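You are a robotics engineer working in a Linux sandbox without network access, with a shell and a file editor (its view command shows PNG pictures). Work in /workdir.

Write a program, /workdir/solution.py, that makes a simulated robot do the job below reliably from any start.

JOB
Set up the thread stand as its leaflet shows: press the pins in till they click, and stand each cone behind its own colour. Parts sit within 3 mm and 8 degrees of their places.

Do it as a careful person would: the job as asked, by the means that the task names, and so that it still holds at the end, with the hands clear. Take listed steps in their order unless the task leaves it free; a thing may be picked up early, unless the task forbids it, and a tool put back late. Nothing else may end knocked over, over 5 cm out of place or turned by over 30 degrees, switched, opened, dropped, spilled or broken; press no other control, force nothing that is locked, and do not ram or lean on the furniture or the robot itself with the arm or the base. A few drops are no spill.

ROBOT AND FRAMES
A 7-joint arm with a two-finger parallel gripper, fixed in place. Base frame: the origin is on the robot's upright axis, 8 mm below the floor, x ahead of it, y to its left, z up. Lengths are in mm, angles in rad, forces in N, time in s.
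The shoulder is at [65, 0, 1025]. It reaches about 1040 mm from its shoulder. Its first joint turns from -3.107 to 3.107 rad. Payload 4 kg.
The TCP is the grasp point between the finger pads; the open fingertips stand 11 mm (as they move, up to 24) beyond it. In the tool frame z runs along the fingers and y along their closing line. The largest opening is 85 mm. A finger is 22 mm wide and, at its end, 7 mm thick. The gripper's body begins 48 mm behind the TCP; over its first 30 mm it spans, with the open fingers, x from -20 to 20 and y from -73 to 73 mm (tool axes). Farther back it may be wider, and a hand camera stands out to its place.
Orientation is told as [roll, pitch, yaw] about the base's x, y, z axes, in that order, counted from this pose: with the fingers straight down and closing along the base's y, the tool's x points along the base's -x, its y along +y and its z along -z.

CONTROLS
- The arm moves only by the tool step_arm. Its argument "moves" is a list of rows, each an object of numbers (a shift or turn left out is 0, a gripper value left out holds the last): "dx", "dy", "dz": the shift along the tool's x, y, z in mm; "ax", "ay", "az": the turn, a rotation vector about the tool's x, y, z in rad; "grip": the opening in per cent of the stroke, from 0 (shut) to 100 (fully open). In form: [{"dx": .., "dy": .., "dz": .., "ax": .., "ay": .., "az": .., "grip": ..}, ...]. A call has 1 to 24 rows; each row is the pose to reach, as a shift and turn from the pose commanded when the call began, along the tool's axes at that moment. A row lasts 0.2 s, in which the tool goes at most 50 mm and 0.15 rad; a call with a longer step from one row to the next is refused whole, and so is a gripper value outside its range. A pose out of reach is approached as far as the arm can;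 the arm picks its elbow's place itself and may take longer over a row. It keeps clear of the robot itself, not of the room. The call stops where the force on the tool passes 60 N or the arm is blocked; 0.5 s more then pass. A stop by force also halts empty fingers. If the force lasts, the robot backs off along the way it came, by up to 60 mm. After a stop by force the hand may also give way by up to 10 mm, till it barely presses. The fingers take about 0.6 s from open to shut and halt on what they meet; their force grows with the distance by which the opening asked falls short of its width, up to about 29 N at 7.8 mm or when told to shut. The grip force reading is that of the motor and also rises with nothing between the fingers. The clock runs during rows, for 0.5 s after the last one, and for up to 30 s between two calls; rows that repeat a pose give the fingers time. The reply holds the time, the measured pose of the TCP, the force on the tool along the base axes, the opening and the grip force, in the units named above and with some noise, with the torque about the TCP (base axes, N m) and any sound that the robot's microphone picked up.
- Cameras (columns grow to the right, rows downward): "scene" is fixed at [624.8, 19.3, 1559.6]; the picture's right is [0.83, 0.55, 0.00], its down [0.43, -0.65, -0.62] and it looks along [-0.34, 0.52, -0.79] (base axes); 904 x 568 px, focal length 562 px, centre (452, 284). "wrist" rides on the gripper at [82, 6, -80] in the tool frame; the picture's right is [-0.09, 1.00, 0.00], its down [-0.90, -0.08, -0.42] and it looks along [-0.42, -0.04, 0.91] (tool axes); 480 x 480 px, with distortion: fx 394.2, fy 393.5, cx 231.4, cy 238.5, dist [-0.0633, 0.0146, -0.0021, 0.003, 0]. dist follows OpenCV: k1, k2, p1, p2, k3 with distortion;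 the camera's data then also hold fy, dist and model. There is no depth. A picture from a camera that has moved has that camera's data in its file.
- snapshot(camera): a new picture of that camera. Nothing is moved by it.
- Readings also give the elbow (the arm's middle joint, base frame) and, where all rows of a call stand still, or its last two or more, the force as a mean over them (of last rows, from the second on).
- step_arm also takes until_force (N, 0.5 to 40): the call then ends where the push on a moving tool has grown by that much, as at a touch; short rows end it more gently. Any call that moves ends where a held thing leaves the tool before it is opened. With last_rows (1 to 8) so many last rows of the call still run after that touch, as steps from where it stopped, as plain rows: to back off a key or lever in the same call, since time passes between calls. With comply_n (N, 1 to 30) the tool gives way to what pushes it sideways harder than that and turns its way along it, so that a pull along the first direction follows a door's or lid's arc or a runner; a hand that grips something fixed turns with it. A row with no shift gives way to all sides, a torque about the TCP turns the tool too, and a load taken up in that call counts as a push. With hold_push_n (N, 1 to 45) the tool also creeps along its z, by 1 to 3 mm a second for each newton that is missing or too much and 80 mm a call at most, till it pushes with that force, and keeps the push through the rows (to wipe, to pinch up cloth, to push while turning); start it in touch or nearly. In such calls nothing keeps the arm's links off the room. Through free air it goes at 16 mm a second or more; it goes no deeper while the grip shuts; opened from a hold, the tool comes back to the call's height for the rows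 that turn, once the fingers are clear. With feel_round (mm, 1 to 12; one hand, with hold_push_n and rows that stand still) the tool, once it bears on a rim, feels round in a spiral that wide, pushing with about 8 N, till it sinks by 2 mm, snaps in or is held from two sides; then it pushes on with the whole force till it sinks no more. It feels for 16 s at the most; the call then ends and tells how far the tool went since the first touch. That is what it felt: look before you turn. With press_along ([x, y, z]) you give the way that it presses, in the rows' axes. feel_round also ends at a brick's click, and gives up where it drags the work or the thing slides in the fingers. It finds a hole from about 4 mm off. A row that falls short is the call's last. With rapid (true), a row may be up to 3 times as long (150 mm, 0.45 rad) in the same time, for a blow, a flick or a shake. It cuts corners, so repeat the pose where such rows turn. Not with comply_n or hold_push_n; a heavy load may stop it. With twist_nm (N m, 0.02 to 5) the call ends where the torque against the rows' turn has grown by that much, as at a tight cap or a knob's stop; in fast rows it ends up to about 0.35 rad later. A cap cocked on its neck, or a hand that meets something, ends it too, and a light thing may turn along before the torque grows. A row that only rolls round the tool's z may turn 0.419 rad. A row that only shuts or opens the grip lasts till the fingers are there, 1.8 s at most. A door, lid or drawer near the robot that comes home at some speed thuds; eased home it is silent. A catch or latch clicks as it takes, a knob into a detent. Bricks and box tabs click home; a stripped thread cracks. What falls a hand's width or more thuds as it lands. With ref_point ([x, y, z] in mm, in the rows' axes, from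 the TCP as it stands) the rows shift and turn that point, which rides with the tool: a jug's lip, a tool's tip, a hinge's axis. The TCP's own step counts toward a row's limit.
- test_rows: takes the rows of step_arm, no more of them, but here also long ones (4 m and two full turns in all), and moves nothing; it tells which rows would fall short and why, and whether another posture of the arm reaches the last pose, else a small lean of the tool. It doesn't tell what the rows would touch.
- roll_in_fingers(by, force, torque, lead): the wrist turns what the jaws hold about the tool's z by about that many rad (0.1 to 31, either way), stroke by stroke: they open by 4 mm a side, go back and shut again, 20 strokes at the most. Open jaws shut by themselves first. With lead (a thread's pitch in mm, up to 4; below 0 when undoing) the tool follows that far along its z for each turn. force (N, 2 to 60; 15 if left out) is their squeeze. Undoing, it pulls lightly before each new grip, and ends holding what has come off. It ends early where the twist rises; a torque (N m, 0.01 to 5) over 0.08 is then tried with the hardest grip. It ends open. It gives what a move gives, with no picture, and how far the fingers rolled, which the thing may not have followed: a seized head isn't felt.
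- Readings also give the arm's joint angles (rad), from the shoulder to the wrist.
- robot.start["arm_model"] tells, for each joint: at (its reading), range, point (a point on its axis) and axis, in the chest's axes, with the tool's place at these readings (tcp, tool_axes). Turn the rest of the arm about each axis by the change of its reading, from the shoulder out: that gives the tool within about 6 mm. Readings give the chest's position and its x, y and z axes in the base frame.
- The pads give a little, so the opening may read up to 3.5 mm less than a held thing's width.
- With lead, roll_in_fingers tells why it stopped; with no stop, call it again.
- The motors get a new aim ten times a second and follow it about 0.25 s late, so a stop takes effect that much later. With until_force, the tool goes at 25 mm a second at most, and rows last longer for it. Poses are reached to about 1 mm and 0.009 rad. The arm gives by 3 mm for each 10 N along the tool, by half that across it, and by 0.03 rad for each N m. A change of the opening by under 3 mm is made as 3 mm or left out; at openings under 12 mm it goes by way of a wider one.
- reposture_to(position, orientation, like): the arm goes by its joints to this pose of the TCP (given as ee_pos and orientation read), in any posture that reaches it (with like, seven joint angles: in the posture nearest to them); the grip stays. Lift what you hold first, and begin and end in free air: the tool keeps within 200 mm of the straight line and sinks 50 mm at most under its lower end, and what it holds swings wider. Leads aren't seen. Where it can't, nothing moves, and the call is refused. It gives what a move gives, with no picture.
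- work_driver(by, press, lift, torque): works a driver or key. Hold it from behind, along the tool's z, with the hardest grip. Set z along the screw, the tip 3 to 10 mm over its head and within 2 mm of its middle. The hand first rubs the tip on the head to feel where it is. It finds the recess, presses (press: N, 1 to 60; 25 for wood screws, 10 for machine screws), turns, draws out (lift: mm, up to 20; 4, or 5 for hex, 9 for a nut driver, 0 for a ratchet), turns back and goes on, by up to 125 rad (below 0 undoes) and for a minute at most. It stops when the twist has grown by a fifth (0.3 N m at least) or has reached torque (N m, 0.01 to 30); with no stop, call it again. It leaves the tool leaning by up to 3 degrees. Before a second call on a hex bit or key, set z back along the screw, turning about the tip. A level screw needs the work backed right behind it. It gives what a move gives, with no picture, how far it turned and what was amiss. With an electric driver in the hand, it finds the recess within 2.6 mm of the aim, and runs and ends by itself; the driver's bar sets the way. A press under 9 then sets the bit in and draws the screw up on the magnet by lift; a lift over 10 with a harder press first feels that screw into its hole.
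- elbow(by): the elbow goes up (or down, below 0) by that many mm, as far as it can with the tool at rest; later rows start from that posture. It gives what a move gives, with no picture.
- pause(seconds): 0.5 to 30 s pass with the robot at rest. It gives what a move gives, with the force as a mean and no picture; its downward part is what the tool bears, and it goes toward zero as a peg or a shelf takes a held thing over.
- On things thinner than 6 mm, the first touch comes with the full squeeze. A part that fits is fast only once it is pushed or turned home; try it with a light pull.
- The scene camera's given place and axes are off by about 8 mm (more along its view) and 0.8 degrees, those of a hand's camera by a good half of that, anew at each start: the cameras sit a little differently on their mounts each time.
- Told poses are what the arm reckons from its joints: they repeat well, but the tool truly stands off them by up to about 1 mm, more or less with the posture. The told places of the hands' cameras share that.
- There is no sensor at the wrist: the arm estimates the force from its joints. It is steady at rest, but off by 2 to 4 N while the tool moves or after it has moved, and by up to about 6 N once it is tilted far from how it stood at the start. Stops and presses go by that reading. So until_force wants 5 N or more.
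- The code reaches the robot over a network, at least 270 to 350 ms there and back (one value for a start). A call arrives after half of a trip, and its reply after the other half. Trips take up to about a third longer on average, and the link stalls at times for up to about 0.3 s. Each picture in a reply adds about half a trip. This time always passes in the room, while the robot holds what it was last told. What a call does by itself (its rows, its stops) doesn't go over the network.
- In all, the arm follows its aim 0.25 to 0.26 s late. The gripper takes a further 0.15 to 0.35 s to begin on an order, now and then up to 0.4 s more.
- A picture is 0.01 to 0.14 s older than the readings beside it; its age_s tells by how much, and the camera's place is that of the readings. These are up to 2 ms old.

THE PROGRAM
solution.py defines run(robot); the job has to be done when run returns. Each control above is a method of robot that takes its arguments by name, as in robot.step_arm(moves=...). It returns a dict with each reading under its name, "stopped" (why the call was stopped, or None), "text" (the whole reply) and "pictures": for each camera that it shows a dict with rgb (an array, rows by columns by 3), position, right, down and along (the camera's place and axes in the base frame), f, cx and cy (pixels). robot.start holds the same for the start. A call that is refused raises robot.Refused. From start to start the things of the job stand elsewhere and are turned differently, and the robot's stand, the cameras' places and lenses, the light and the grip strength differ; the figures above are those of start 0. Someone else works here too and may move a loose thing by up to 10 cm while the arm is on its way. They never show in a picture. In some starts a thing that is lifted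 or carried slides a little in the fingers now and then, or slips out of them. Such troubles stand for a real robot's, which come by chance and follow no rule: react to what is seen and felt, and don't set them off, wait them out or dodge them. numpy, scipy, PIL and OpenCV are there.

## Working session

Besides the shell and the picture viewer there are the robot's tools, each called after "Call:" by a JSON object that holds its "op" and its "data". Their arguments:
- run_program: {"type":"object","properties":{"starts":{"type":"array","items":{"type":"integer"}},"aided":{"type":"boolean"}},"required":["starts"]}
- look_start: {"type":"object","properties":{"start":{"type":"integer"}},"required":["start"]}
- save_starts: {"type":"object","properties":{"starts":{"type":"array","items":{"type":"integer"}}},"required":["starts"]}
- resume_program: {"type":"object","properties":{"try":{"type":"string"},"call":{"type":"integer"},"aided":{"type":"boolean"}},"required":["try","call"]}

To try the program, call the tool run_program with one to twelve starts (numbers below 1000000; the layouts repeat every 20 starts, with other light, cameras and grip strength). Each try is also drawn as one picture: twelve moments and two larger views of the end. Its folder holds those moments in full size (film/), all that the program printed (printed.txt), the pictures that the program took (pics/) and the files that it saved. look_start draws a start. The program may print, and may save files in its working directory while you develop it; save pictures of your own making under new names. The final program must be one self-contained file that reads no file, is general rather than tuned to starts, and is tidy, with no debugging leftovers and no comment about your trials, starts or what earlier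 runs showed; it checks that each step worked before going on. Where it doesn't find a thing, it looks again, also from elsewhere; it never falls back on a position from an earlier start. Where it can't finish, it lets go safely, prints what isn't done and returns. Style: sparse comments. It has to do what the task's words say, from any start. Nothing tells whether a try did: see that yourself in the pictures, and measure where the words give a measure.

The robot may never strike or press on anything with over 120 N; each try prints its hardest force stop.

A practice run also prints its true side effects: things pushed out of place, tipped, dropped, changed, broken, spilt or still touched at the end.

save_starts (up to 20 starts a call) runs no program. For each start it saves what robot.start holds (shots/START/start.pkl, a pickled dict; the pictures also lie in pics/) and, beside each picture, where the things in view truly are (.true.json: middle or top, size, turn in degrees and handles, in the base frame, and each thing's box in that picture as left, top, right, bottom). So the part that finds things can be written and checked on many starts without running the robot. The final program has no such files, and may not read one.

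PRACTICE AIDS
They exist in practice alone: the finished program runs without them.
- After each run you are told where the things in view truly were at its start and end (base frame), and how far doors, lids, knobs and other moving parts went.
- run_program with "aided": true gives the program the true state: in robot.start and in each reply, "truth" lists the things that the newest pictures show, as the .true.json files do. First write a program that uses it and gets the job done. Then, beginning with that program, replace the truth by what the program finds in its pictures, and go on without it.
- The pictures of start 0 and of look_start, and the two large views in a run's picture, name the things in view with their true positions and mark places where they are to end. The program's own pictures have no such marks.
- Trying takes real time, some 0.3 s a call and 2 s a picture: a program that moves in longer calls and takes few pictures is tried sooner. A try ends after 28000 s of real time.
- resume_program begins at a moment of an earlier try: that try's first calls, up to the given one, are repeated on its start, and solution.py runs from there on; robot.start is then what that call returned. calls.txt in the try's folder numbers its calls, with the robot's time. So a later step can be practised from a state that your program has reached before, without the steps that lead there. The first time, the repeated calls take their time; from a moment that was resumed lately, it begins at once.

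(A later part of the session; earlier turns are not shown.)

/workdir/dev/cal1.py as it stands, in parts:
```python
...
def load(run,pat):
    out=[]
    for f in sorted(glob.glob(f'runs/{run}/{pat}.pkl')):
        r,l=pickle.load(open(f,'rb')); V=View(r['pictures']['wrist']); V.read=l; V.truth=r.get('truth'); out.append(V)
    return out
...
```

```bash
cd /workdir && cat src/p1_geom.py src/p2_vision.py
```

```text
"""Sets up the thread stand in the leaflet's order: pins, holders, cones, mast, guide bar."""
import copy
import itertools

import cv2
import numpy as np
from scipy import ndimage
from scipy.optimize import least_squares, linear_sum_assignment
from scipy.spatial.transform import Rotation

X, Y, Z = np.eye(3)
DOWN = np.diag([-1.0, 1.0, -1.0])

# The kit's proportions, in mm at a pin pitch of 66. Its scale and place are measured.
# Board frame: origin on the felt under the plate, x along the holes, y from dots to socket.
BOARD = (430, 140, 8)
PLATE = (135, 55.5, 18)
HOLES = np.array([[x, -13, 18] for x in (-99, -33, 33, 99)], float)
DOTS = HOLES + [0, -35, 0.4]
SOCKET = np.array([0, 39, 46.0])
RACK = np.array([[189 + 48 * k, 90, 0] for k in range(4)], float)
BLOCK = np.array([394, 90, 0.0])
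HOLE_DEPTH = 12
TENON = 16


def unit(v):
    return v / np.maximum(np.linalg.norm(v, axis=-1, keepdims=True), 1e-9)


def norm(v):
    return np.linalg.norm(v, axis=-1)


def turn(rotvec):
    return Rotation.from_rotvec(rotvec).as_matrix()


def rotvec(R):
    return Rotation.from_matrix(R).as_rotvec()


def swing(a, b):
    """Rotation vector of the shortest turn from direction a to direction b."""
    w = np.cross(a, b)
    return unit(w) * np.arctan2(norm(w), a @ b)


def heading(v):
    return np.arctan2(v[1], v[0])


def circle(x, y, z, r):
    a = np.linspace(0, 2 * np.pi, int(np.clip(2.2 * r, 20, 36)), endpoint=False)
    return np.c_[x + r * np.cos(a), y + r * np.sin(a), z + 0 * a, -np.sin(a), np.cos(a), 0 * a]


def line(a, b):
    a, b = np.array(a, float), np.array(b, float)
    n = int(np.clip(1.5 * norm(b - a) ** 0.5, 4, 20))
    return np.c_[a + (b - a) * np.arange(1, n + 1)[:, None] / (n + 1), np.tile(unit(b - a), (n, 1))]


def square(x, y, z, half):
    c = [(x + i * half, y + j * half, z) for i, j in ((1, 1), (-1, 1), (-1, -1), (1, -1))]
    return np.vstack([line(c[k - 1], c[k]) for k in range(4)])


def box_planes(lo, hi):
    return np.c_[np.r_[np.eye(3), -np.eye(3)], np.r_[hi, -lo]]


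def hidden(points, eye, solids):
    """Which points lie behind one of the convex solids (rows n, d with n.x <= d)."""
    out = np.zeros(len(points), bool)
    for planes in solids:
        a = points @ planes[:, :3].T - planes[:, 3] + 0.05
        b = planes[:, :3] @ eye - planes[:, 3] + 0.05
        t = a / np.where(a == b, 1e-9, a - b)
        enter = np.where(a > b, t, 0).max(1)
        leave = np.where(a < b, t, 1).min(1)
        out |= np.maximum(enter, 0) < np.minimum(leave, 1)
    return out


class Shape:
    """Frusta (z0, r0, z1, r1) about z, boxes (x0, x1, y0, y1, z0, z1) and marks drawn on them."""

    def __init__(self, rounds=(), boxes=(), marks=()):
        self.rounds = rounds
        self.solids = []
        edges, skin = list(marks), []
        a = np.linspace(0, 2 * np.pi, 24, endpoint=False)
        for z0, r0, z1, r1 in rounds:
            k = (r1 - r0) / (z1 - z0)
            sides = np.c_[np.cos(a), np.sin(a), -0.99 * k + 0 * a, 0.99 * (r0 - k * z0) + 0 * a]
            self.solids.append(np.r_[sides, [[0, 0, 1, z1], [0, 0, -1, -z0]]])
            edges += [circle(0, 0, z0, r0), circle(0, 0, z1, r1)]
            for z in np.linspace(z0, z1, int((z1 - z0) / 12) + 2):
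                skin.append(circle(0, 0, z, r0 + k * (z - z0))[::3, :3])
        for box in boxes:
            lo, hi = np.array(box, float).reshape(3, 2).T
            self.solids.append(box_planes(lo, hi))
            for p, q in itertools.combinations(np.array(list(itertools.product(*zip(lo, hi)))), 2):
                if (p != q).sum() == 1:
                    edges.append(line(p, q))
                    skin.append(np.linspace(p, q, int(norm(q - p) / 10) + 2))
        self.edges = np.vstack(edges)
        self.skin = np.unique(np.vstack(skin).round(2), axis=0)
        self.height = self.skin[:, 2].max()

    def outline(self, eye):
        """Points and tangents of the edges that show from the eye."""
        edges = [self.edges]
        for z0, r0, z1, r1 in self.rounds:
            cosine = (r0 + (r1 - r0) * (eye[2] - z0) / (z1 - z0)) / max(norm(eye[:2]), 1e-6)
            if abs(cosine) < 1 and z1 - z0 > 5:
                for a in heading(eye) + np.arccos(cosine) * np.array([1, -1]):
                    c, s = np.cos(a), np.sin(a)
                    edges.append(line((r0 * c, r0 * s, z0), (r1 * c, r1 * s, z1)))
        edges = np.vstack(edges)
        return edges[~hidden(edges[:, :3], eye, self.solids)]


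SHAPES = {
    "plate": Shape(boxes=[(-135, 135, -55.5, 55.5, 17.9, 18), (-11.4, 11.4, 27.6, 50.4, 18, 46)],
                   marks=[circle(*p, 5.4) for p in np.r_[HOLES, DOTS]] + [square(*SOCKET, 6.4)]),
    "rack": Shape(boxes=[(168, 354, 76, 104, 0, 14), (380.5, 407.5, 76.5, 103.5, 0, 30)]),
    "pin": Shape(rounds=[(0, 5, 80, 5)]),
    "holder": Shape(rounds=[(0, 15.2, 30, 11.4)], marks=[circle(0, 0, 30, 6)]),
    "cone": Shape(rounds=[(0, 28, 2, 28), (2, 27, 100, 18), (100, 10.5, 110, 10)],
                  marks=[circle(0, 0, 110, 7)]),
    "mast": Shape(boxes=[(-6, 6, -6, 6, 0, 170), (-4, 4, -4, 4, 170, 186)]),
    "bar": Shape(boxes=[(-108, -9, -7.5, 7.5, 0, 16), (9, 108, -7.5, 7.5, 0, 16), (-9, 9, -9, 9, 0, 16)],
                 marks=[square(0, 0, 16, 4.8)]),
}


class Part:
    """A shape at a pose; its origin is the middle of its foot."""

    def __init__(self, kind, scale, p, R=np.eye(3)):
        self.kind, self.shape, self.scale = kind, SHAPES[kind], scale
        self.p, self.R = np.array(p, float), R
        self.score = 0.0
        self.colour = None

    def at(self, local):
        return self.p + self.scale * np.asarray(local) @ self.R.T

    def local(self, points):
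        return (points - self.p) @ self.R / self.scale

    def posed(self, p, R):
        part = copy.copy(self)
        part.p, part.R = np.array(p, float), R
        return part

    def carried(self, p, R):
        """The part, so far given in the frame (p, R), in that frame's parent."""
        return self.posed(p + R @ self.p, R @ self.R)

    def seen_from(self, p, R):
        return self.posed(R.T @ (self.p - p), R.T @ self.R)

    def nudged(self, step, pivot):
        Q = turn(step[3:])
        return self.posed(pivot + step[:3] + Q @ (self.p - pivot), Q @ self.R)

    @property
    def middle(self):
        return self.at(Z * self.shape.height / 2)

    @property
    def top(self):
        return self.at(Z * self.shape.height)

    @property
    def skin(self):
        return self.at(self.shape.skin)

    @property
    def tilt(self):
        return np.arccos(np.clip(self.R[2, 2], -1, 1))


def fingertip(opening):
    """How far the fingertips stand beyond the TCP."""
    return np.sqrt(57.5 ** 2 - (opening / 2 - 5.7) ** 2) - 33


def hand_boxes(opening, whole=True):
    """The hand as boxes (centre, axes, half size) in the tool frame; the pads come first."""
    def plain(*box):
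        lo, hi = np.array(box, float).reshape(3, 2).T
        return (lo + hi) / 2, np.eye(3), abs(hi - lo) / 2

    def link(a, b, half_x):
        d = unit(b - a)
        return (a + b) / 2, np.array([X, d, np.cross(X, d)]).T, np.array([half_x, norm(b - a) / 2 + 5, 6.5])

    w, tip = opening / 2, fingertip(opening)
    root, knuckle = np.array([0, 13.2, -77.5]), np.array([0, w + 7.5, tip - 44.5])
    shut = np.arctan2(37, 44) - np.arctan2(*(knuckle - root)[1:])
    drive = np.array([0, 30.6, -83.5])
    chain = np.array([root, knuckle, knuckle + [0, 18, -6.5], drive + turn(X * shut) @ [0, 31.5, -3.8], drive])
    boxes = [plain(-11, 11, s * w, s * (w + 7), tip - 38, tip) for s in (1, -1)]
    for s in (1, -1):
        boxes.append(plain(-8, 8, s * (w + 7), s * (w + 13.5), tip - 45, tip - 6))
        joints = chain * [1, s, 1]
        boxes += [link(joints[k], joints[k + 1], 14 if k else 19.5) for k in range(4)]
    boxes.append(plain(-20, 20, -36, 36, -105, -50))
    if whole:
        boxes += [plain(-39, 39, -25, 25, -340, -100), plain(-25, 25, -43, 43, -340, -76),
                  plain(-58, -30, -21, 21, -124, -84), plain(58, 104, -24, 24, -120, -76),
                  plain(35, 70, -12, 12, -132, -102), plain(35, 88, -48, 48, -172, -141)]
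    return boxes


class View:
    """A picture with its camera; `fix` corrects the camera's told place and axes."""

    def __init__(self, picture, fix=np.zeros(6), mount=None, opening=None):
        self.rgb = picture["rgb"].astype(np.float32)
        self.focal = np.array([picture["f"], picture.get("fy", picture["f"])])
        self.centre = np.array([picture["cx"], picture["cy"]])
        self.dist = np.array(picture.get("dist", np.zeros(5)), float)
        u, _, vt = np.linalg.svd(np.array([picture["right"], picture["down"], picture["along"]]).T)
        self.told = np.array(picture["position"], float), u @ vt
        self.correct(fix)
        self.fingers = []
        if mount is not None:
            R = self.told[1] @ mount[1].T
            self.tool = self.told[0] - R @ mount[0], R
            for centre, axes, half in hand_boxes(opening, whole=False):
                planes = box_planes(-half - 0.3, half + 0.3)
                normals = planes[:, :3] @ (R @ axes).T
                self.fingers.append(np.c_[normals, planes[:, 3] + normals @ (self.tool[0] + R @ centre)])
        self.smooth = cv2.GaussianBlur(self.rgb, (0, 0), 0.8)
        gx, gy = (cv2.Sobel(self.smooth, -1, *d, scale=1 / 8) for d in ((1, 0), (0, 1)))
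        xx, yy, xy = (gx * gx).mean(2), (gy * gy).mean(2), (gx * gy).mean(2)
        total = xx + yy + (1.2 + 0.035 * self.smooth.mean(2)) ** 2
        self.grain = np.stack([(xx - yy) / total, 2 * xy / total], -1)

    def correct(self, fix):
        p, R = self.told
        self.eye, self.R = p + R @ fix[3:], R @ turn(fix[:3])

    def project(self, points):
        q = (points - self.eye) @ self.R
        depth = np.maximum(q[..., 2], 1.0)
        x, y = q[..., 0] / depth, q[..., 1] / depth
        k1, k2, p1, p2, k3 = self.dist
        r = np.minimum(x * x + y * y, 1.6)
        g = 1 + r * (k1 + r * (k2 + r * k3))
        return self.centre + self.focal * np.stack([x * (g + 2 * p1 * y + 2 * p2 * x) + p2 * r,
                                                    y * (g + 2 * p2 * x + 2 * p1 * y) + p1 * r], -1)

    def onto(self, pixels, z):
        """Where the pixels' rays meet the level z."""
        flat = (np.array(pixels, float).reshape(-1, 1, 2) - self.centre) / self.focal
        flat = cv2.undistortPoints(flat, np.eye(3), self.dist)[:, 0]
        rays = np.c_[flat, np.ones(len(flat))] @ self.R.T
        return self.eye + rays * ((z - self.eye[2]) / rays[:, 2:])

    def framed(self, pixels, margin=3):
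        h, w = self.rgb.shape[:2]
        x, y = pixels[..., 0], pixels[..., 1]
        return (x > margin) & (y > margin) & (x < w - 1 - margin) & (y < h - 1 - margin)

    def shows(self, points, blockers=()):
        ok = self.framed(self.project(points)) & ~hidden(points, self.eye, self.fingers)
        for part in blockers:
            ok &= ~hidden(part.local(points), part.local(self.eye), part.shape.solids)
        return ok

    def sample(self, pixels, image=None):
        image = self.rgb if image is None else image
        where = [pixels[..., 1], pixels[..., 0]]
        return np.stack([ndimage.map_coordinates(image[..., k], where, order=1, mode="nearest")
                         for k in range(image.shape[2])], -1)

    def colours(self, points):
        return self.sample(self.project(points), self.smooth)

    def outline(self, part, blockers=()):
        """The part's visible edge points, their pixels and the edges' normals in the picture."""
        edges = part.shape.outline(part.local(self.eye))
        edges = edges[self.shows(part.at(edges[:, :3]), blockers)]
        points = part.at(edges[:, :3])
        pixels = self.project(points)
        along = unit(self.project(points + 0.1 * edges[:, 3:] @ part.R.T) - pixels)
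        return points, pixels, np.c_[-along[:, 1], along[:, 0]]

    def support(self, points, normals):
        """How well the picture's edges agree with these, from -1 to 1 for each."""
        pixels = self.project(points)
        inside = self.framed(pixels)
        ij = np.where(inside[..., None], pixels + 0.5, 0).astype(int)
        grain = self.grain[ij[..., 1], ij[..., 0]]
        nx, ny = normals[..., 0], normals[..., 1]
        return inside * (grain[..., 0] * (nx * nx - ny * ny) + grain[..., 1] * 2 * nx * ny)

    def edge_offsets(self, pixels, normals, window):
        """For each pixel: the distance along its normal to the likeliest edge, and a weight."""
        t = np.arange(-window - 2, window + 2.01, 0.5)
        along = np.c_[normals[:, 1], -normals[:, 0]]
        spots = pixels[:, None] + normals[:, None] * t[:, None]
        profile = sum(self.sample(spots + k * along[:, None]) for k in (-1.2, 0, 1.2)) / 3
        slope = ndimage.gaussian_filter1d(profile, 1.3, axis=1, order=1, mode="nearest")
        slope = 2 * np.sqrt((slope ** 2).mean(2))
        strength = slope / (1.2 + 0.035 * profile.mean(2))
        trust = strength ** 2 / (1 + strength ** 2)
        peak = (slope > np.roll(slope, 1, 1)) & (slope >= np.roll(slope, -1, 1)) & (abs(t) <= window)
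        merit = peak * trust * strength ** 0.25 * np.exp(-(t / window) ** 2)
        k, i = np.clip(merit.argmax(1), 1, len(t) - 2), np.arange(len(pixels))
        a, b, c = slope[i, k - 1], slope[i, k], slope[i, k + 1]
        shift = np.clip(0.25 * (c - a) / np.maximum(2 * b - a - c, 1e-6), -0.25, 0.25)
        return t[k] + shift, peak[i, k] * trust[i, k]


def near_sight(part, view, others):
    """The other parts that could hide some of this one."""
    def cone_of(thing):
        ray = thing.middle - view.eye
        return unit(ray), norm(thing.skin[::5] - thing.middle).max() / norm(ray)

    ray, spread = cone_of(part)
    return [o for o in others for r, s in [cone_of(o)] if norm(r - ray) < 1.2 * (s + spread)]


def rate(part, views, steps, pivot, others=()):
    """Edge support of the part after each of the steps (shift, turn about the pivot)."""
    total, count = np.zeros(len(steps)), 0
    turns = turn(steps[:, 3:]) if steps[:, 3:].any() else None
    for view in views:
        points, _, normals = view.outline(part, near_sight(part, view, others))
        if len(points) < 8:
            continue
        skip = max(1, int(len(points) * len(steps) / 40000) if len(points) > 100 else 1)
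        points, normals = points[::min(skip, len(points) // 50 or 1)], normals[::min(skip, len(points) // 50 or 1)]
        moved = points if turns is None else pivot + (points - pivot) @ turns.transpose(0, 2, 1)
        total += view.support(moved + steps[:, None, :3], normals).sum(1)
        count += len(points)
    return total / (count + 10)


def search(part, views, spread, pivot=None, frame=np.eye(3), others=(), count=700, pull=0.02):
    """The best supported pose within +-spread (shifts and turns in the frame's axes)."""
    pivot = part.middle if pivot is None else pivot
    rng = np.random.default_rng(0)
    best = np.zeros((1, 6))
    for width, n in ((1, count), (0.3, count // 2), (0.1, count // 3)):
        tries = best[rng.integers(len(best), size=n)] + width * rng.uniform(-1, 1, (n, 6))
        tries = np.r_[best, tries] * (np.array(spread) > 0)
        steps = ((tries * spread).reshape(-1, 3) @ frame.T).reshape(-1, 6)
        order = np.argsort(pull * (tries ** 2).sum(1) - rate(part, views, steps, pivot, others))
        best = tries[order[:6]]
    return part.nudged(steps[order[0]], pivot)


def fit(part, views, sigma, pivot=None, frame=np.eye(3), others=(), prior=None, windows=(3.5, 2.5, 2, 1.5)):
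    """Pulls the part's outline onto the pictures' edges; sigma is its freedom about the prior."""
    prior = part if prior is None else prior
    anchor = prior.middle if pivot is None else pivot
    hinge = prior.local(anchor)
    stiff = np.kron(np.eye(2), frame.T) / np.maximum(sigma, 1e-4)[:, None]
    blockers = [near_sight(part, view, others) for view in views]
    score = 0.0
    for window in windows:
        pivot = part.at(hinge)
        rows, offsets, trust = [np.zeros((0, 6))], [[]], [[]]
        for view, hiding in zip(views, blockers):
            points, pixels, normals = view.outline(part, hiding)
            if len(points):
                d, w = view.edge_offsets(pixels, normals, window)
                g = np.stack([((view.project(points + 0.1 * e) - pixels) * normals).sum(1) for e in (X, Y, Z)], 1) * 10
                rows.append(np.c_[g, np.cross(points - pivot, g)])
                offsets.append(d)
                trust.append(w)
        J, d, w = np.vstack(rows), np.concatenate(offsets), np.concatenate(trust)
        drift = stiff @ np.r_[pivot - anchor, rotvec(part.R @ prior.R.T)]
        step = np.zeros(6)
        for soft in (window, window / 2, window / 3):
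            k = w / (1 + ((d - J @ step) / soft) ** 2)
            step = np.linalg.solve((J.T * k) @ J + stiff.T @ stiff, J.T @ (k * d) - stiff.T @ drift)
        part = part.nudged(step, pivot)
        score = (w * np.exp(-((d - J @ step) / 0.9) ** 2)).sum() / (len(d) + 10)
    part.score = score
    return part
```

```bash
cd /workdir && cat dev/base0.py dev/vis0.py dev/cal1.py dev/tv.py dev/t1.py tmp/show.py tmp/tab.py
```

```text
import numpy as np, cv2, pickle
from scipy.spatial.transform import Rotation as Rot
R0=np.diag([-1.,1.,-1.])
def rot_of(o): return Rot.from_euler('xyz',o).as_matrix()@R0
def down(yaw,pitch=0.,roll=0.): return rot_of([roll,pitch,yaw])
def split(p,R):
    w=np.cross([0,0,-1.],R[:,2]); n=np.linalg.norm(w); lean=w/max(n,1e-9)*np.arctan2(n,-R[2,2])
    Q=Rot.from_rotvec(-lean).as_matrix()@R; az=np.arctan2(p[1],p[0]-65)
    return lean,az-(az-np.arctan2(-Q[1,0],-Q[0,0]))%(2*np.pi)
class Arm:
    def __init__(s,robot):
        s.r=robot; s.last=robot.start; s.sync(); s.n=0
    def sync(s):
        s.p=np.array(s.last['ee_pos'],float); s.R=rot_of(s.last['orientation'])
    def row(s,p,R,grip=None):
        d=s.R.T@(np.array(p)-s.p); a=Rot.from_matrix(s.R.T@R).as_rotvec()
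        r=dict(zip(('dx','dy','dz','ax','ay','az'),map(float,[*d,*a])))
        if grip is not None: r['grip']=float(grip)
        return r
    def go(s,p=None,R=None,grip=None,step=45,hold=0,**kw):
        p=s.p if p is None else np.array(p,float); R=s.R if R is None else R
        (l0,y0),(l1,y1)=split(s.p,s.R),split(p,R)
        n=max(1,int(np.ceil(max(np.linalg.norm(p-s.p)/step,np.hypot(np.linalg.norm(l1-l0),y1-y0)/0.115))))
        path=[(s.p+(p-s.p)*k/n,Rot.from_rotvec(l0+(l1-l0)*k/n).as_matrix()@down(y0+(y1-y0)*k/n)) for k in range(1,n+1)]+[(p,R)]*hold
        while path:
            part,path=path[:24],path[24:]
            s.last=s.r.step_arm(moves=[s.row(*q,grip) for q in part],**kw)
            s.p,s.R=part[-1]
            assert not any(k.startswith('out of reach') for k in s.last),s.last['text']
            if s.last['stopped']:
                print('stopped',s.last['stopped']); s.sync(); break
        return s.last
    def snap(s,name,cam='wrist'):
        r=s.r.snapshot(camera=cam)
        pickle.dump((r,s.last),open(f'{name}.pkl','wb'))
        return r
from scipy.optimize import least_squares
from scipy import ndimage as ndi
import itertools,glob
Z=np.array([0,0,1.])
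class View:
    def __init__(s,pic,fix=np.zeros(6)):
        s.img=pic['rgb'].astype('f4'); s.pic=pic
        s.K=np.array([[pic['f'],0,pic['cx']],[0,pic.get('fy',pic['f']),pic['cy']],[0,0,1]]); s.dist=np.array(pic.get('dist',np.zeros(5)),float)
        U,_,V=np.linalg.svd(np.array([pic['right'],pic['down'],pic['along']]).T); s.R0=U@V; s.C0=np.array(pic['position'],float); s.correct(fix)
    def correct(s,fix):
        s.R=s.R0@Rot.from_rotvec(fix[:3]).as_matrix(); s.C=s.C0+s.R0@fix[3:6]
    def project(s,P):
        Q=(P-s.C)@s.R; x=Q[...,0]/Q[...,2]; y=Q[...,1]/Q[...,2]; k1,k2,p1,p2,k3=s.dist; r=x*x+y*y; g=1+r*(k1+r*(k2+r*k3))
        return np.stack([s.K[0,0]*(x*g+2*p1*x*y+p2*(r+2*x*x))+s.K[0,2],s.K[1,1]*(y*g+p1*(r+2*y*y)+2*p2*x*y)+s.K[1,2]],-1)
    def ray(s,uv):
        q=cv2.undistortPoints(np.array(uv,float).reshape(-1,1,2),s.K,s.dist)[:,0]
        return np.c_[q,np.ones(len(q))]@s.R.T
    def on(s,uv,z):
        r=s.ray(uv); return s.C+r*((z-s.C[2])/r[:,2:])
    def at(s,uv,img=None):
        img=s.img if img is None else img
        if img.ndim==2: return ndi.map_coordinates(img,[uv[...,1],uv[...,0]],order=1,mode='nearest')
        return np.stack([s.at(uv,img[...,k]) for k in range(3)],-1)
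def find_holes(V,z):
    g=cv2.GaussianBlur(V.img.max(2),(0,0),0.8); bg=cv2.morphologyEx(g,cv2.MORPH_CLOSE,cv2.getStructuringElement(2,(29,29)))
    n,lab,st,ce=cv2.connectedComponentsWithStats(((g<0.6*bg)&(bg>90)).astype('u1'))
    ok=[i for i in range(1,n) if 12<st[i,4]<600 and st[i,4]>0.5*st[i,2]*st[i,3]]
    P=V.on(ce[ok],z); best=None
    for a,b in itertools.combinations(P,2):
        if 170<np.linalg.norm(a-b)<220:
            e=sum(np.linalg.norm(P-(a+(b-a)*t),axis=1).min() for t in(1/3,2/3))
            if e<5 and(best is None or e<best[0]): best=(e,a,b)
    if best is None: return None
    e,a,b=best
    H=a+(b-a)*np.linspace(0,1,4)[:,None]; v=np.cross(Z,b-a)/3*0.52
    f=lambda Q:np.ptp(V.at(V.project(Q)),axis=1).sum()
    if f(H+v)>f(H-v): H=H[::-1]; v=-v
    return np.r_[H,H-v]
def spot(V,c,r=5.2):
    th=np.arange(32)*np.pi/16; d=np.c_[np.cos(th),np.sin(th),0*th]
    for it in range(3):
        t=np.linspace(0.3,1.55,41)*r
        pr=V.at(V.project(c+d[:,None]*t[None,:,None])).sum(-1)
        g=ndi.gaussian_filter1d(pr,2.5,axis=1,order=1,mode='nearest')
        w=np.maximum(g-0.5*g.max(1,keepdims=True),0)+1e-9
        rr=(w*t).sum(1)/w.sum(1)
        x=least_squares(lambda x:d[:,:2]@x[:2]+x[2]-rr,[0,0,r],loss='cauchy',f_scale=0.2)
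        c=c+[x.x[0],x.x[1],0]
    return V.project(c),x.x[2],np.median(abs(x.fun))
np.set_printoptions(precision=2,suppress=True,linewidth=170)
def brief(r): return f"t{r['time_s']} p{r['ee_pos']} o{r['orientation']} F{r['contact_force']} T{r['torque']} w{r['opening']} g{r['grasp_force']} stop:{r['stopped']} "+str({k:v for k,v in r.items() if k not in('stopped','text','time_s','ee_pos','orientation','contact_force','torque','opening','grasp_force','joint angles','elbow','chest position','chest axes','truth','pictures') and not k.startswith('joints allow')})
class Ex:
    def __init__(s,robot):
        s.A=A=Arm(robot); s.r=robot; T=s.T=robot.start['truth']; s.fix=np.zeros(6)
        w=robot.start['pictures']['wrist']
        s.cp=A.R.T@(w['position']-A.p); s.al=A.R.T@(w['along']-0.1*w['down'])
        b=[t for t in T if t['name']=='thread stand base'][0]
        c=np.array(b['centre']); c[2]=b['foot_top_z'][0]+17; a=np.radians(b['yaw'])
        A.go(c+Z*280,down(a)); Vs=[]
        for k,(dy,p,r,d) in enumerate(((0,0.3,.4,280),(0,0,-.3,280),(-1.57,0,0,240),(-1.57,.55,0,240),(-3.14,0,0,300))):
            V=s.look(f'cal{k:02d}',c,d,a+dy,p,r); P=find_holes(V,c[2]); V.uv=np.array([spot(V,p)[0] for p in P]); Vs.append(V)
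        M=np.array([[u,v,h] for v,h in((-13,0),(-48,0.4)) for u in(-99,-33,33,99)])
        def res(x):
            o=[]; P=x[6:9]+x[10]*M@Rot.from_euler('z',x[9]).as_matrix().T
            for V in Vs:
                V.correct(x[:6]); o.append((V.project(P)-V.uv).ravel())
            return np.concatenate(o)
        x=least_squares(res,np.r_[np.zeros(6),c,a,1],x_scale='jac'); print('rms',np.sqrt((x.fun**2).mean())); x=x.x
        s.fix=x[:6]; s.s=x[10]; s.a=x[9]; s.c=x[6:9]-Z*18*s.s; s.B=Rot.from_euler('z',x[9]).as_matrix()
        pickle.dump((s.fix,s.s,s.a,s.c),open('calib.pkl','wb'))
    def at(s,*p): return s.c+s.s*s.B@p
    def snap(s,name): return View(s.A.snap(name)['pictures']['wrist'],s.fix)
    def look(s,name,t,d,yaw,pitch=0,roll=0):
        R=down(yaw,pitch,roll); s.A.go(t-R@(s.cp+s.al*d),R,hold=4); return s.snap(name)
    def fine(s,p,R,n=2,**kw):
        A=s.A; r=A.go(p,R,hold=3,**kw)
        for i in range(n):
            e=p-r['ee_pos']; E=R@rot_of(r['orientation']).T
            print('   err',e,Rot.from_matrix(E).as_rotvec()*1000)
            r=A.go(A.p+e,E@A.R,hold=2)
        print('   err',p-r['ee_pos'],Rot.from_matrix(R@rot_of(r['orientation']).T).as_rotvec()*1000)
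        return r
import sys;sys.path.insert(0,'dev')
from base0 import *
from scipy.optimize import least_squares
from scipy import ndimage as ndi
import itertools,glob
Z=np.array([0,0,1.])
class View:
    def __init__(s,pic,fix=np.zeros(6)):
        s.img=pic['rgb'].astype('f4'); s.pic=pic
        s.K=np.array([[pic['f'],0,pic['cx']],[0,pic.get('fy',pic['f']),pic['cy']],[0,0,1]]); s.dist=np.array(pic.get('dist',np.zeros(5)),float)
        U,_,V=np.linalg.svd(np.array([pic['right'],pic['down'],pic['along']]).T); s.R0=U@V; s.C0=np.array(pic['position'],float); s.correct(fix)
    def correct(s,fix):
        s.R=s.R0@Rot.from_rotvec(fix[:3]).as_matrix(); s.C=s.C0+s.R0@fix[3:6]
    def project(s,P):
        Q=(P-s.C)@s.R; x=Q[...,0]/Q[...,2]; y=Q[...,1]/Q[...,2]; k1,k2,p1,p2,k3=s.dist; r=x*x+y*y; g=1+r*(k1+r*(k2+r*k3))
        return np.stack([s.K[0,0]*(x*g+2*p1*x*y+p2*(r+2*x*x))+s.K[0,2],s.K[1,1]*(y*g+p1*(r+2*y*y)+2*p2*x*y)+s.K[1,2]],-1)
    def ray(s,uv):
        q=cv2.undistortPoints(np.array(uv,float).reshape(-1,1,2),s.K,s.dist)[:,0]
        return np.c_[q,np.ones(len(q))]@s.R.T
    def on(s,uv,z):
        r=s.ray(uv); return s.C+r*((z-s.C[2])/r[:,2:])
    def at(s,uv,img=None):
        img=s.img if img is None else img
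        if img.ndim==2: return ndi.map_coordinates(img,[uv[...,1],uv[...,0]],order=1,mode='nearest')
        return np.stack([s.at(uv,img[...,k]) for k in range(3)],-1)
def find_holes(V,z):
    g=cv2.GaussianBlur(V.img.max(2),(0,0),0.8); bg=cv2.morphologyEx(g,cv2.MORPH_CLOSE,cv2.getStructuringElement(2,(29,29)))
    n,lab,st,ce=cv2.connectedComponentsWithStats(((g<0.6*bg)&(bg>90)).astype('u1'))
    ok=[i for i in range(1,n) if 12<st[i,4]<600 and st[i,4]>0.5*st[i,2]*st[i,3]]
    P=V.on(ce[ok],z); best=None
    for a,b in itertools.combinations(P,2):
        if 170<np.linalg.norm(a-b)<220:
            e=sum(np.linalg.norm(P-(a+(b-a)*t),axis=1).min() for t in(1/3,2/3))
            if e<5 and(best is None or e<best[0]): best=(e,a,b)
    if best is None: return None
    e,a,b=best
    H=a+(b-a)*np.linspace(0,1,4)[:,None]; v=np.cross(Z,b-a)/3*0.52
    f=lambda Q:np.ptp(V.at(V.project(Q)),axis=1).sum()
    if f(H+v)>f(H-v): H=H[::-1]; v=-v
    return np.r_[H,H-v]
def spot(V,c,r=5.2):
    th=np.arange(32)*np.pi/16; d=np.c_[np.cos(th),np.sin(th),0*th]
    for it in range(3):
        t=np.linspace(0.3,1.55,41)*r
        pr=V.at(V.project(c+d[:,None]*t[None,:,None])).sum(-1)
        g=ndi.gaussian_filter1d(pr,2.5,axis=1,order=1,mode='nearest')
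        w=np.maximum(g-0.5*g.max(1,keepdims=True),0)+1e-9
        rr=(w*t).sum(1)/w.sum(1)
        x=least_squares(lambda x:d[:,:2]@x[:2]+x[2]-rr,[0,0,r],loss='cauchy',f_scale=0.2)
        c=c+[x.x[0],x.x[1],0]
    return V.project(c),x.x[2],np.median(abs(x.fun))
def load(run,pat):
    out=[]
    for f in sorted(glob.glob(f'runs/{run}/{pat}.pkl')):
        r,l=pickle.load(open(f,'rb')); V=View(r['pictures']['wrist']); V.read=l; V.truth=r.get('truth'); out.append(V)
    return out
def bundle(Vs):
    def res(x):
        o=[]
        for V in Vs:
            V.correct(x[:6]); o.append(((V.project(x[6:].reshape(8,3))-V.uv)*V.w[:,None]).ravel())
        return np.concatenate(o)
    x=least_squares(res,np.r_[np.zeros(6),Vs[0].P.ravel()],loss='soft_l1',f_scale=0.5,x_scale=np.r_[[.003]*3,[1]*27])
    return x.x,res(x.x).reshape(len(Vs),8,2)
if __name__=='__main__':
  np.set_printoptions(precision=2,suppress=True,linewidth=170)
  for s in (0,35,3,8,10,41):
    Vs=[]
    for V in load(f'005_start{s}','cal*'):
        P=find_holes(V,765)
        if P is None: print('miss');continue
        o=[spot(V,p) for p in P]; V.P=P; V.uv=np.array([a[0] for a in o]); V.w=np.array([a[2]<0.2 for a in o])*1.; V.rad=np.array([a[1] for a in o]); Vs.append(V)
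    x,r=bundle(Vs); P=x[6:].reshape(8,3)
    print(s,'fix',np.degrees(x[:3]),x[3:6],'rms',np.sqrt((r**2).mean((1,2))),sum(V.w.sum() for V in Vs))
    zt=[t for t in Vs[0].truth if t['name']=='cone pin' or 'base' in t['name']][0]['foot_top_z'][0]
    print('   z',P[:,2]-zt,'sp',np.linalg.norm(np.diff(P[:4],axis=0),axis=1),'dot',np.linalg.norm(P[:4]-P[4:],axis=1).mean(),'mid',P[:4].mean(0),'rad',np.mean([[spot(V,p)[1] for p in P] for V in Vs],0))
    for sub in ([0,2,5,7,9],[1,3,4,6,8,10]):
        y,r=bundle([Vs[i] for i in sub]); print('     sub',np.degrees(y[:3]),y[3:6],y[6:].reshape(8,3)[:4].mean(0))
import pickle,glob,sys,os,time
for f in sorted(glob.glob('/workdir/src/p[1-5]_*.py')): exec(compile(open(f).read(),f,'exec'))
np.set_printoptions(precision=2,suppress=True,linewidth=170)
def rot_of(o): return Rotation.from_euler('xyz',o).as_matrix()@DOWN
def loadv(run,pat,fix=np.zeros(6)):
    out=[]
    for f in sorted(glob.glob(f'/workdir/runs/{run}/{pat}.pkl')):
        r,l=pickle.load(open(f,'rb')); pic=r['pictures']['wrist']; V=View(pic); R=rot_of(l['orientation'])
        V=View(pic,fix,(R.T@(V.eye-l['ee_pos']),R.T@V.R),l['opening']); V.truth=r.get('truth'); V.name=os.path.basename(f)[:-4]; out.append(V)
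    return out
def crop(V,parts,size=400,others=(),gamma=0.7,pad=14,around=None):
    px=[V.outline(p,others)[1] for p in parts]; a=np.vstack(px) if around is None else V.project(around)
    if len(a)==0: return np.zeros((size,size,3),'u1')
    c=(a.min(0)+a.max(0))/2; h=(a.max(0)-a.min(0)).max()/2+pad; k=size/2/h
    M=np.array([[k,0,size/2-k*c[0]],[0,k,size/2-k*c[1]]])
    im=cv2.warpAffine((255*(V.rgb/255)**gamma)[...,::-1].copy(),M,(size,size),flags=cv2.INTER_CUBIC).clip(0,255).astype('u1')
    for q,col in zip(px,itertools.cycle([(0,0,255),(255,255,0),(0,255,255)])):
        for u in q@M[:,:2].T+M[:,2]: cv2.circle(im,(int(u[0]*8),int(u[1]*8)),7,col,-1,cv2.LINE_AA,3)
    cv2.putText(im,'%s %.2f'%(getattr(V,'name',''),parts[0].score),(3,12),0,0.4,(0,255,255),1)
    return im
def mont(ims,cols,out='/workdir/tmp/a.png'):
    ims=list(ims)
    while len(ims)%cols: ims.append(ims[0]*0)
    cv2.imwrite(out,np.vstack([np.hstack(ims[i:i+cols]) for i in range(0,len(ims),cols)]))
from tv import *
fix,s,a,c=pickle.load(open('/workdir/runs/011_start1/calib.pkl','rb')); ims=[]
def T(kind,xy,yaw,Vs,z=0,around=None):
    P=Part(kind,s,[*xy,c[2]+z*s],turn(Z*np.radians(yaw))); t=time.time()
    r=0.1*(kind in('mast','bar','plate','rack'))
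    P=search(P,Vs,[3,3,0,0,0,r/3]); P=fit(P,Vs,[9,9,.5,.01,.01,r]); print(kind,P.p,P.R[:,2],P.score,time.time()-t)
    for V in Vs: ims.append(crop(V,[P],380,around=None if around is None else P.at(around)))
T('cone',(104,588),0,loadv('011_start1','con?',fix))
T('mast',(650,226),-43,loadv('011_start1','mas[abc]',fix),around=[[-9,-9,165],[9,9,165],[0,0,190]])
T('bar',(589,222),-40,loadv('011_start1','bar[ab]*',fix),around=[[-40,-9,0],[40,9,16]])
T('holder',(493,101),0,loadv('010_start1','hol3[ab]',fix))
T('rack',c[:2],np.degrees(a),loadv('010_start1','hol2a',fix))
T('plate',c[:2],np.degrees(a),loadv('010_start1','cal02',fix))
T('pin',(513,367),0,loadv('008_start1','pin0[abc]',fix))
mont(ims,5)
import sys,pickle,cv2,numpy as np
out,cols,sc=sys.argv[1],int(sys.argv[2]),float(sys.argv[3])
ims=[]
for f in sys.argv[4:]:
    if f.endswith('.pkl'):
        r=pickle.load(open(f,'rb'))[0]; im=list(r['pictures'].values())[0]['rgb'][:,:,::-1]
    else: im=cv2.imread(f)
    im=cv2.resize(im,None,fx=sc,fy=sc,interpolation=cv2.INTER_CUBIC if sc>1 else cv2.INTER_AREA)
    cv2.putText(im,f.split('/')[-1][:-4],(3,14),0,0.5,(0,255,255),1)
    ims.append(im)
h=max(i.shape[0] for i in ims);w=max(i.shape[1] for i in ims)
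ims=[cv2.copyMakeBorder(i,0,h-i.shape[0],0,w-i.shape[1],0) for i in ims]
while len(ims)%cols: ims.append(ims[0]*0)
cv2.imwrite(out,np.vstack([np.hstack(ims[i:i+cols]) for i in range(0,len(ims),cols)]))
import pickle,cv2,numpy as np,json
def truth(s):
    T={}
    for c in('scene','wrist'):
        for t in json.load(open(f'shots/{s}/pics/000_{c}.true.json'))['things']:
            T[(t['name'],tuple(t['centre']))]=t
    return [T[k] for k in sorted(T)]
if __name__=='__main__':
  for s in range(20):
    T=truth(s)
    b=[t for t in T if t['name']=='thread stand base']
    pins=np.array([t['centre'] for t in T if t['name']=='cone pin'])
    if not b:
        print(s,'no base', sorted(set(t['name'] for t in T))==0, [(t['name'][:6],t['tilt']) for t in T if t['tilt']]);continue
    b=b[0];a=np.radians(b['yaw']);R=np.array([[np.cos(a),np.sin(a)],[-np.sin(a),np.cos(a)]])
    f=lambda p:tuple(int(v) for v in R@(np.array(p[:2])-b['centre'][:2]))
    print(s,'base',b['centre'],b['size'],b['yaw'],'z',b['foot_top_z'],'robot',f([65,0]))
    print('    ',' '.join(f"{t['name'].replace('cone ','')[:3]}{f(t['centre'])}".replace(' ','')+(f"T{t['tilt']}" if t['tilt'] else '')+(f"y{(t['yaw']-b['yaw']+180)%360-180:.0f}" if t['name'] in('guide bar','square mast') else '') for t in T if 'stand' not in t['name'] and 'pin' !=t['name'][-3:]))
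```

```bash
cd /workdir && python tmp/show.py tmp/a.png 4 1 runs/005_start0/sur*.pkl && ls runs/005_start0 && python tmp/tab.py && nproc && python -c "
import pickle
s=pickle.load(open('shots/0/start.pkl','rb'))
print(s.keys()); print(s['arm_model'])"
```

```text
cal00.pkl
cal01.pkl
cal02.pkl
cal03.pkl
cal04.pkl
cal05.pkl
cal06.pkl
cal07.pkl
cal08.pkl
cal09.pkl
cal10.pkl
cal11.pkl
calls.txt
film
film.png
hand0.pkl
hand1.pkl
hand2.pkl
hand3.pkl
handc1.pkl
handc3.pkl
pics
printed.txt
solution.py
start.pkl
sur0.pkl
sur1.pkl
sur2.pkl
sur3.pkl
sur4.pkl
sur5.pkl
sur6.pkl
sur7.pkl
0 no base False [('cone h', 22)]
1 base [325.0, 438.0, 775.0] [259.0, 106.0, 44.0] -46.0 z [753.0, 797.0] robot (134, -491)
     hol(-20,149) hol(46,115) hol(359,-113) hol(295,147)T20 gui(338,39)y6 ora(-217,79) pin(-336,86) pur(-345,-23) squ(378,86)y3 tea(-202,-46)
2 base [287.0, 546.0, 776.0] [260.0, 107.0, 44.0] -52.0 z [754.0, 799.0] robot (293, -511)
     hol(344,-128) hol(134,152) hol(314,52) hol(444,29) gui(285,-84)y-1 ora(-210,94) pin(-316,75) pur(-316,-24) squ(359,99)y176 tea(-219,-50)
3 base [522.0, 261.0, 778.0] [266.0, 109.0, 45.0] -88.0 z [756.0, 801.0] robot (244, -465)
     hol(121,-112) hol(335,43) hol(160,124) hol(409,118) gui(246,-122)y-66 ora(-211,69) pin(-336,58) pur(-318,-40) squ(387,90)y-180 tea(-232,-69)
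4 base [313.0, 561.0, 767.0] [252.0, 104.0, 43.0] -45.0 z [745.0, 788.0] robot (221, -572)
     hol(38,-153) hol(365,-140)T23 hol(212,24) hol(419,3)T16 gui(301,-78)y16 ora(-184,67) pin(-310,64) pur(-311,-20) squ(376,58)y-180 tea(-182,-35)
5 no base False []
6 base [241.0, 529.0, 775.0] [254.0, 105.0, 43.0] -50.0 z [753.0, 797.0] robot (292, -474)
     hol(-41,-95) hol(122,-149) hol(345,-98) hol(336,-15) gui(288,40)y2 ora(-219,70) pin(-311,72) pur(-315,-27) squ(394,88)y-171 tea(-196,-25)
7 base [313.0, 529.0, 772.0] [269.0, 110.0, 46.0] -45.0 z [749.0, 795.0] robot (198, -549)
     hol(-73,-138) hol(139,-91) hol(314,36) hol(415,-42) gui(352,-95)y140 ora(-210,59) pin(-340,79) pur(-347,-36) squ(393,84)y-2 tea(-233,-60)
8 base [375.0, 486.0, 764.0] [269.0, 110.0, 46.0] -50.0 z [741.0, 787.0] robot (173, -549)
     hol(31,89) hol(44,154) hol(280,3) hol(383,-40) gui(303,-138)y-52 ora(-216,79) pin(-343,65) pur(-342,-17) squ(378,67)y-179 tea(-232,-41)
9 base [402.0, 519.0, 775.0] [258.0, 106.0, 44.0] -49.0 z [753.0, 797.0] robot (170, -594)
     hol(-49,-108) hol(214,-133) hol(285,-21) hol(402,45) gui(266,-83)y165 ora(-212,46) pin(-330,69) pur(-328,-39) squ(377,86)y-180 tea(-201,-65)
10 base [377.0, 549.0, 764.0] [256.0, 105.0, 44.0] -50.0 z [743.0, 786.0] robot (220, -591)
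     hol(-30,-111) hol(43,-109) hol(339,20) hol(294,127) gui(276,-120)y-130 ora(-202,71) pin(-329,74) pur(-324,-51) squ(351,70)y-164 tea(-210,-50)
11 base [307.0, 476.0, 761.0] [254.0, 105.0, 43.0] -42.0 z [740.0, 783.0] robot (138, -515)
     hol(118,-149) hol(49,140)T25 hol(298,-50) hol(421,123) gui(394,-76)y-49 ora(-198,62) pin(-306,57) pur(-318,-22) squ(369,57)y166 tea(-206,-13)
12 base [308.0, 457.0, 773.0] [256.0, 105.0, 44.0] -44.0 z [751.0, 795.0] robot (142, -497)
     hol(72,-96) hol(3,111) hol(313,-32) hol(429,83) gui(287,-128)y-20 ora(-184,64) pin(-318,73) pur(-308,-37) squ(374,83)y-179 tea(-196,-12)
13 no base False []
14 base [274.0, 515.0, 774.0] [253.0, 104.0, 43.0] -39.0 z [752.0, 795.0] robot (161, -531)
     hol(104,-89) hol(320,-140)T23 hol(110,154) hol(392,-2) gui(348,-82)y-36 ora(-202,70) pin(-316,41) pur(-317,-35) squ(371,60)y-169 tea(-183,-50)
15 base [229.0, 494.0, 776.0] [250.0, 103.0, 43.0] -39.0 z [754.0, 797.0] robot (183, -487)
     hol(-3,155) hol(116,145) hol(315,8) hol(358,142)T18 gui(420,-60)y-83 ora(-205,57) pin(-364,70) pur(-324,-34) squ(338,81)y-168 tea(-209,-29)
16 base [315.0, 577.0, 765.0] [254.0, 104.0, 43.0] -44.0 z [743.0, 786.0] robot (220, -588)
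     hol(88,-128) hol(45,109) hol(359,36) hol(420,-19) gui(328,-119)y-72 ora(-211,52) pin(-327,70) pur(-305,-40) squ(372,85)y-180 tea(-214,-47)
17 no base False []
18 no base False [('cone h', 16)]
19 base [204.0, 565.0, 775.0] [261.0, 107.0, 44.0] -44.0 z [753.0, 797.0] robot (292, -502)
     hol(0,121) hol(409,-93) hol(250,129) hol(328,132) gui(249,-62)y-76 ora(-220,75) pin(-299,83) pur(-340,-10) squ(381,85)y-180 tea(-220,-8)
2
dict_keys(['stopped', 'text', 'time_s', 'ee_pos', 'orientation', 'contact_force', 'torque', 'opening', 'grasp_force', 'joint angles', 'elbow', 'chest position', 'chest axes', 'pictures', 'arm_model'])
{'at': [1.49854, 0.19862, -0.36303, 1.53153, 0.07016, 1.42489, 1.27426], 'range': [[-3.05433, 3.05433], [-2.19911, 2.19911], [-3.05433, 3.05433], [0.03491, 2.53073], [-3.05433, 3.05433], [-2.04204, 2.04204], [-3.05433, 3.05433]], 'point': [[60.0, 0.0, -128.4], [65.4, -0.4, 0.0], [74.7, 40.6, 206.2], [71.6, 80.2, 412.9], [5.7, 275.7, 383.0], [-24.9, 375.9, 367.5], [-25.2, 375.8, 200.1]], 'axis': [[0.0, 0.0, 1.0], [-0.9974, 0.0723, 0.0], [-0.0143, -0.1968, -0.9803], [-0.9575, -0.2797, 0.0701], [0.2872, -0.9467, 0.1458], [-0.957, -0.2902, 0.0007], [0.0006, 0.0006, 1.0]], 'slides': [False, False, False, False, False, False, False], 'tcp': [-25.3, 375.7, 58.0], 'tool_axes': [[-1.0, 0.0021, 0.0006], [0.0021, 1.0, -0.0006], [-0.0006, -0.0006, -1.0]]}
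```

View /workdir/tmp/a.png

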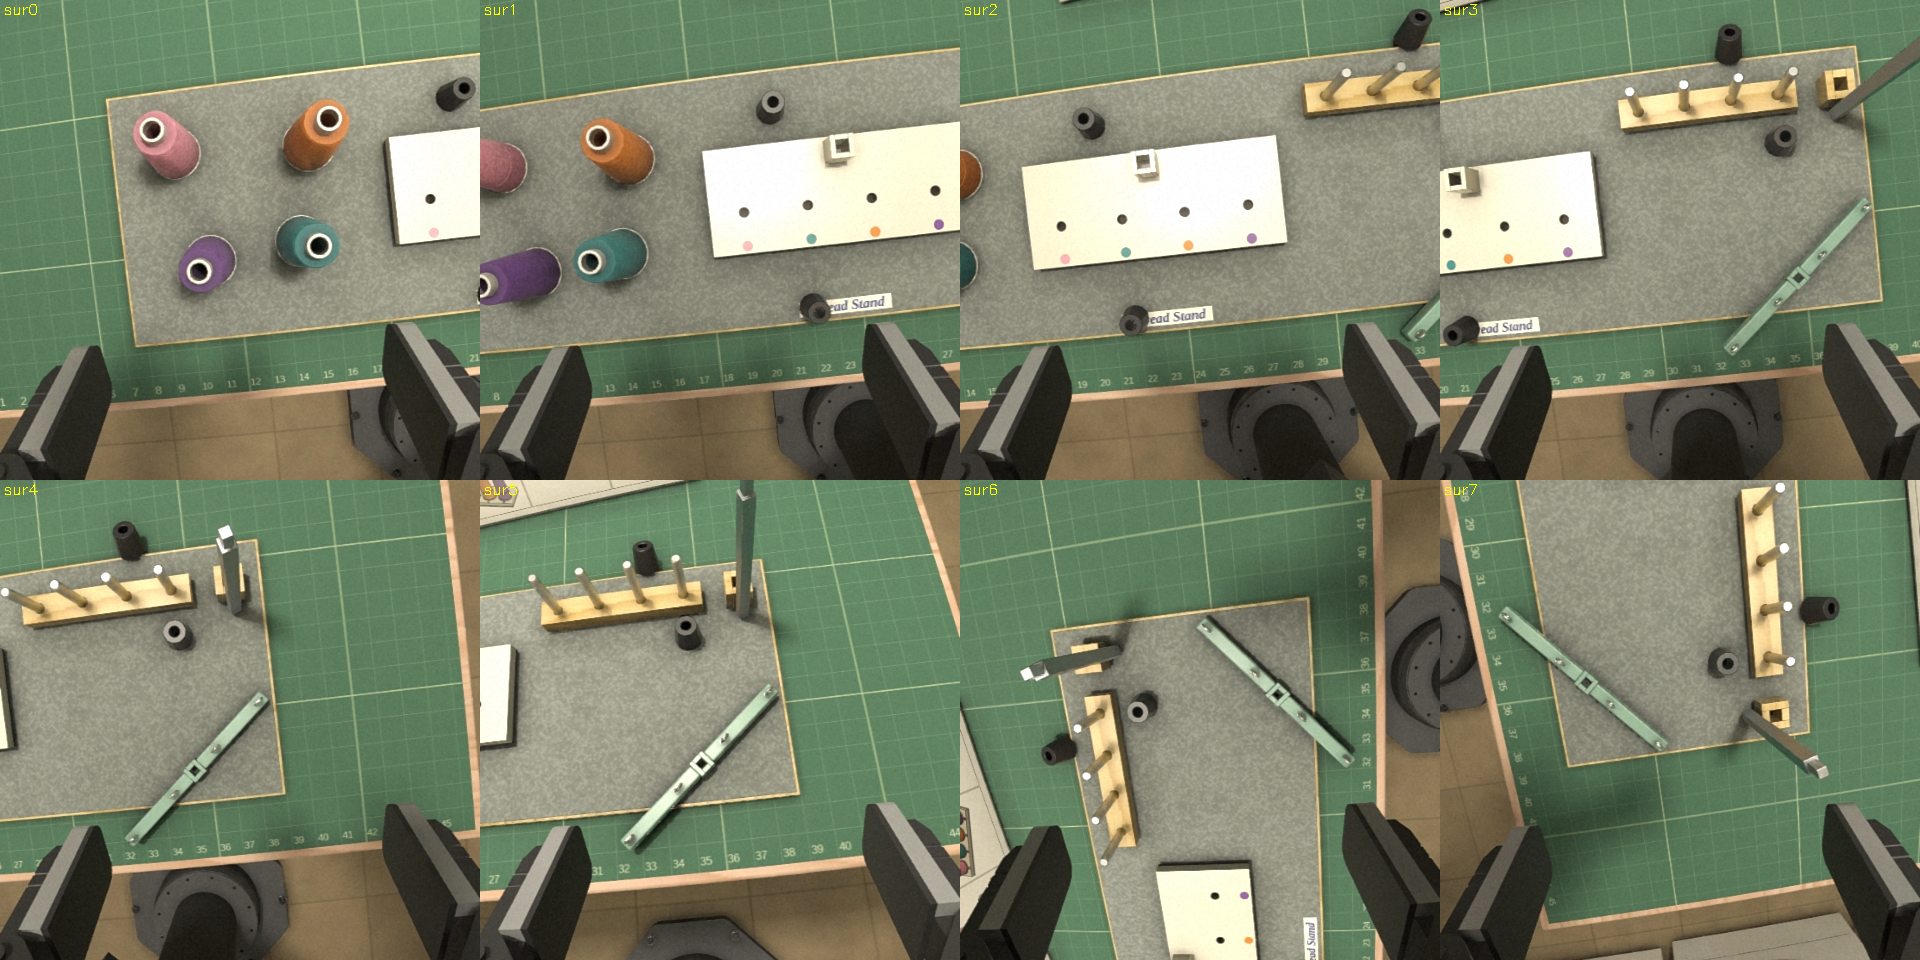

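View /workdir/start0/pics/000_scene.png

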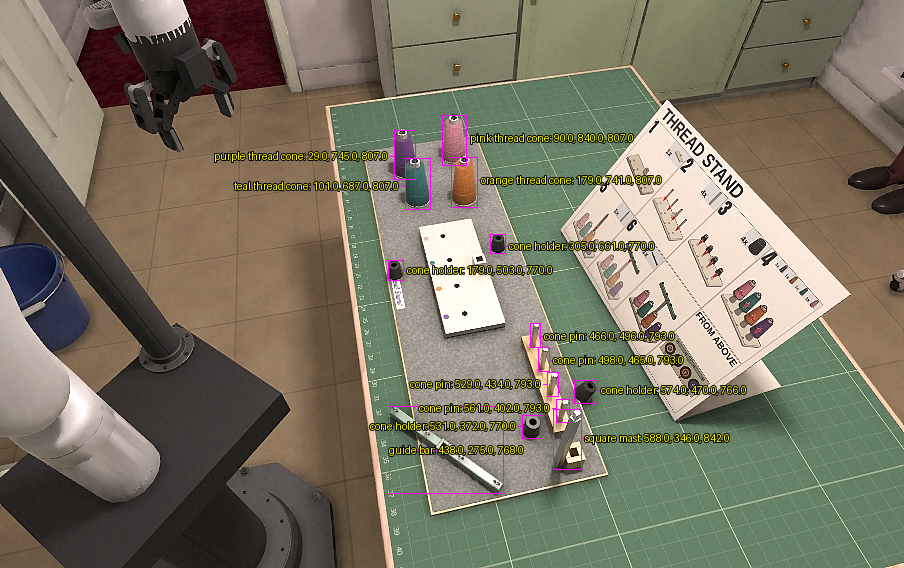

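```bash
cd /workdir && python tmp/show.py tmp/a.png 4 0.55 $(for s in $(seq 0 19); do echo shots/$s/pics/000_scene.png; done); ls shots
```

```text
0
1
10
1001
11
12
13
14
15
16
17
18
19
2
20
21
22
23
3
35
4
41
5
5015
55
6
61
7
8
9
```

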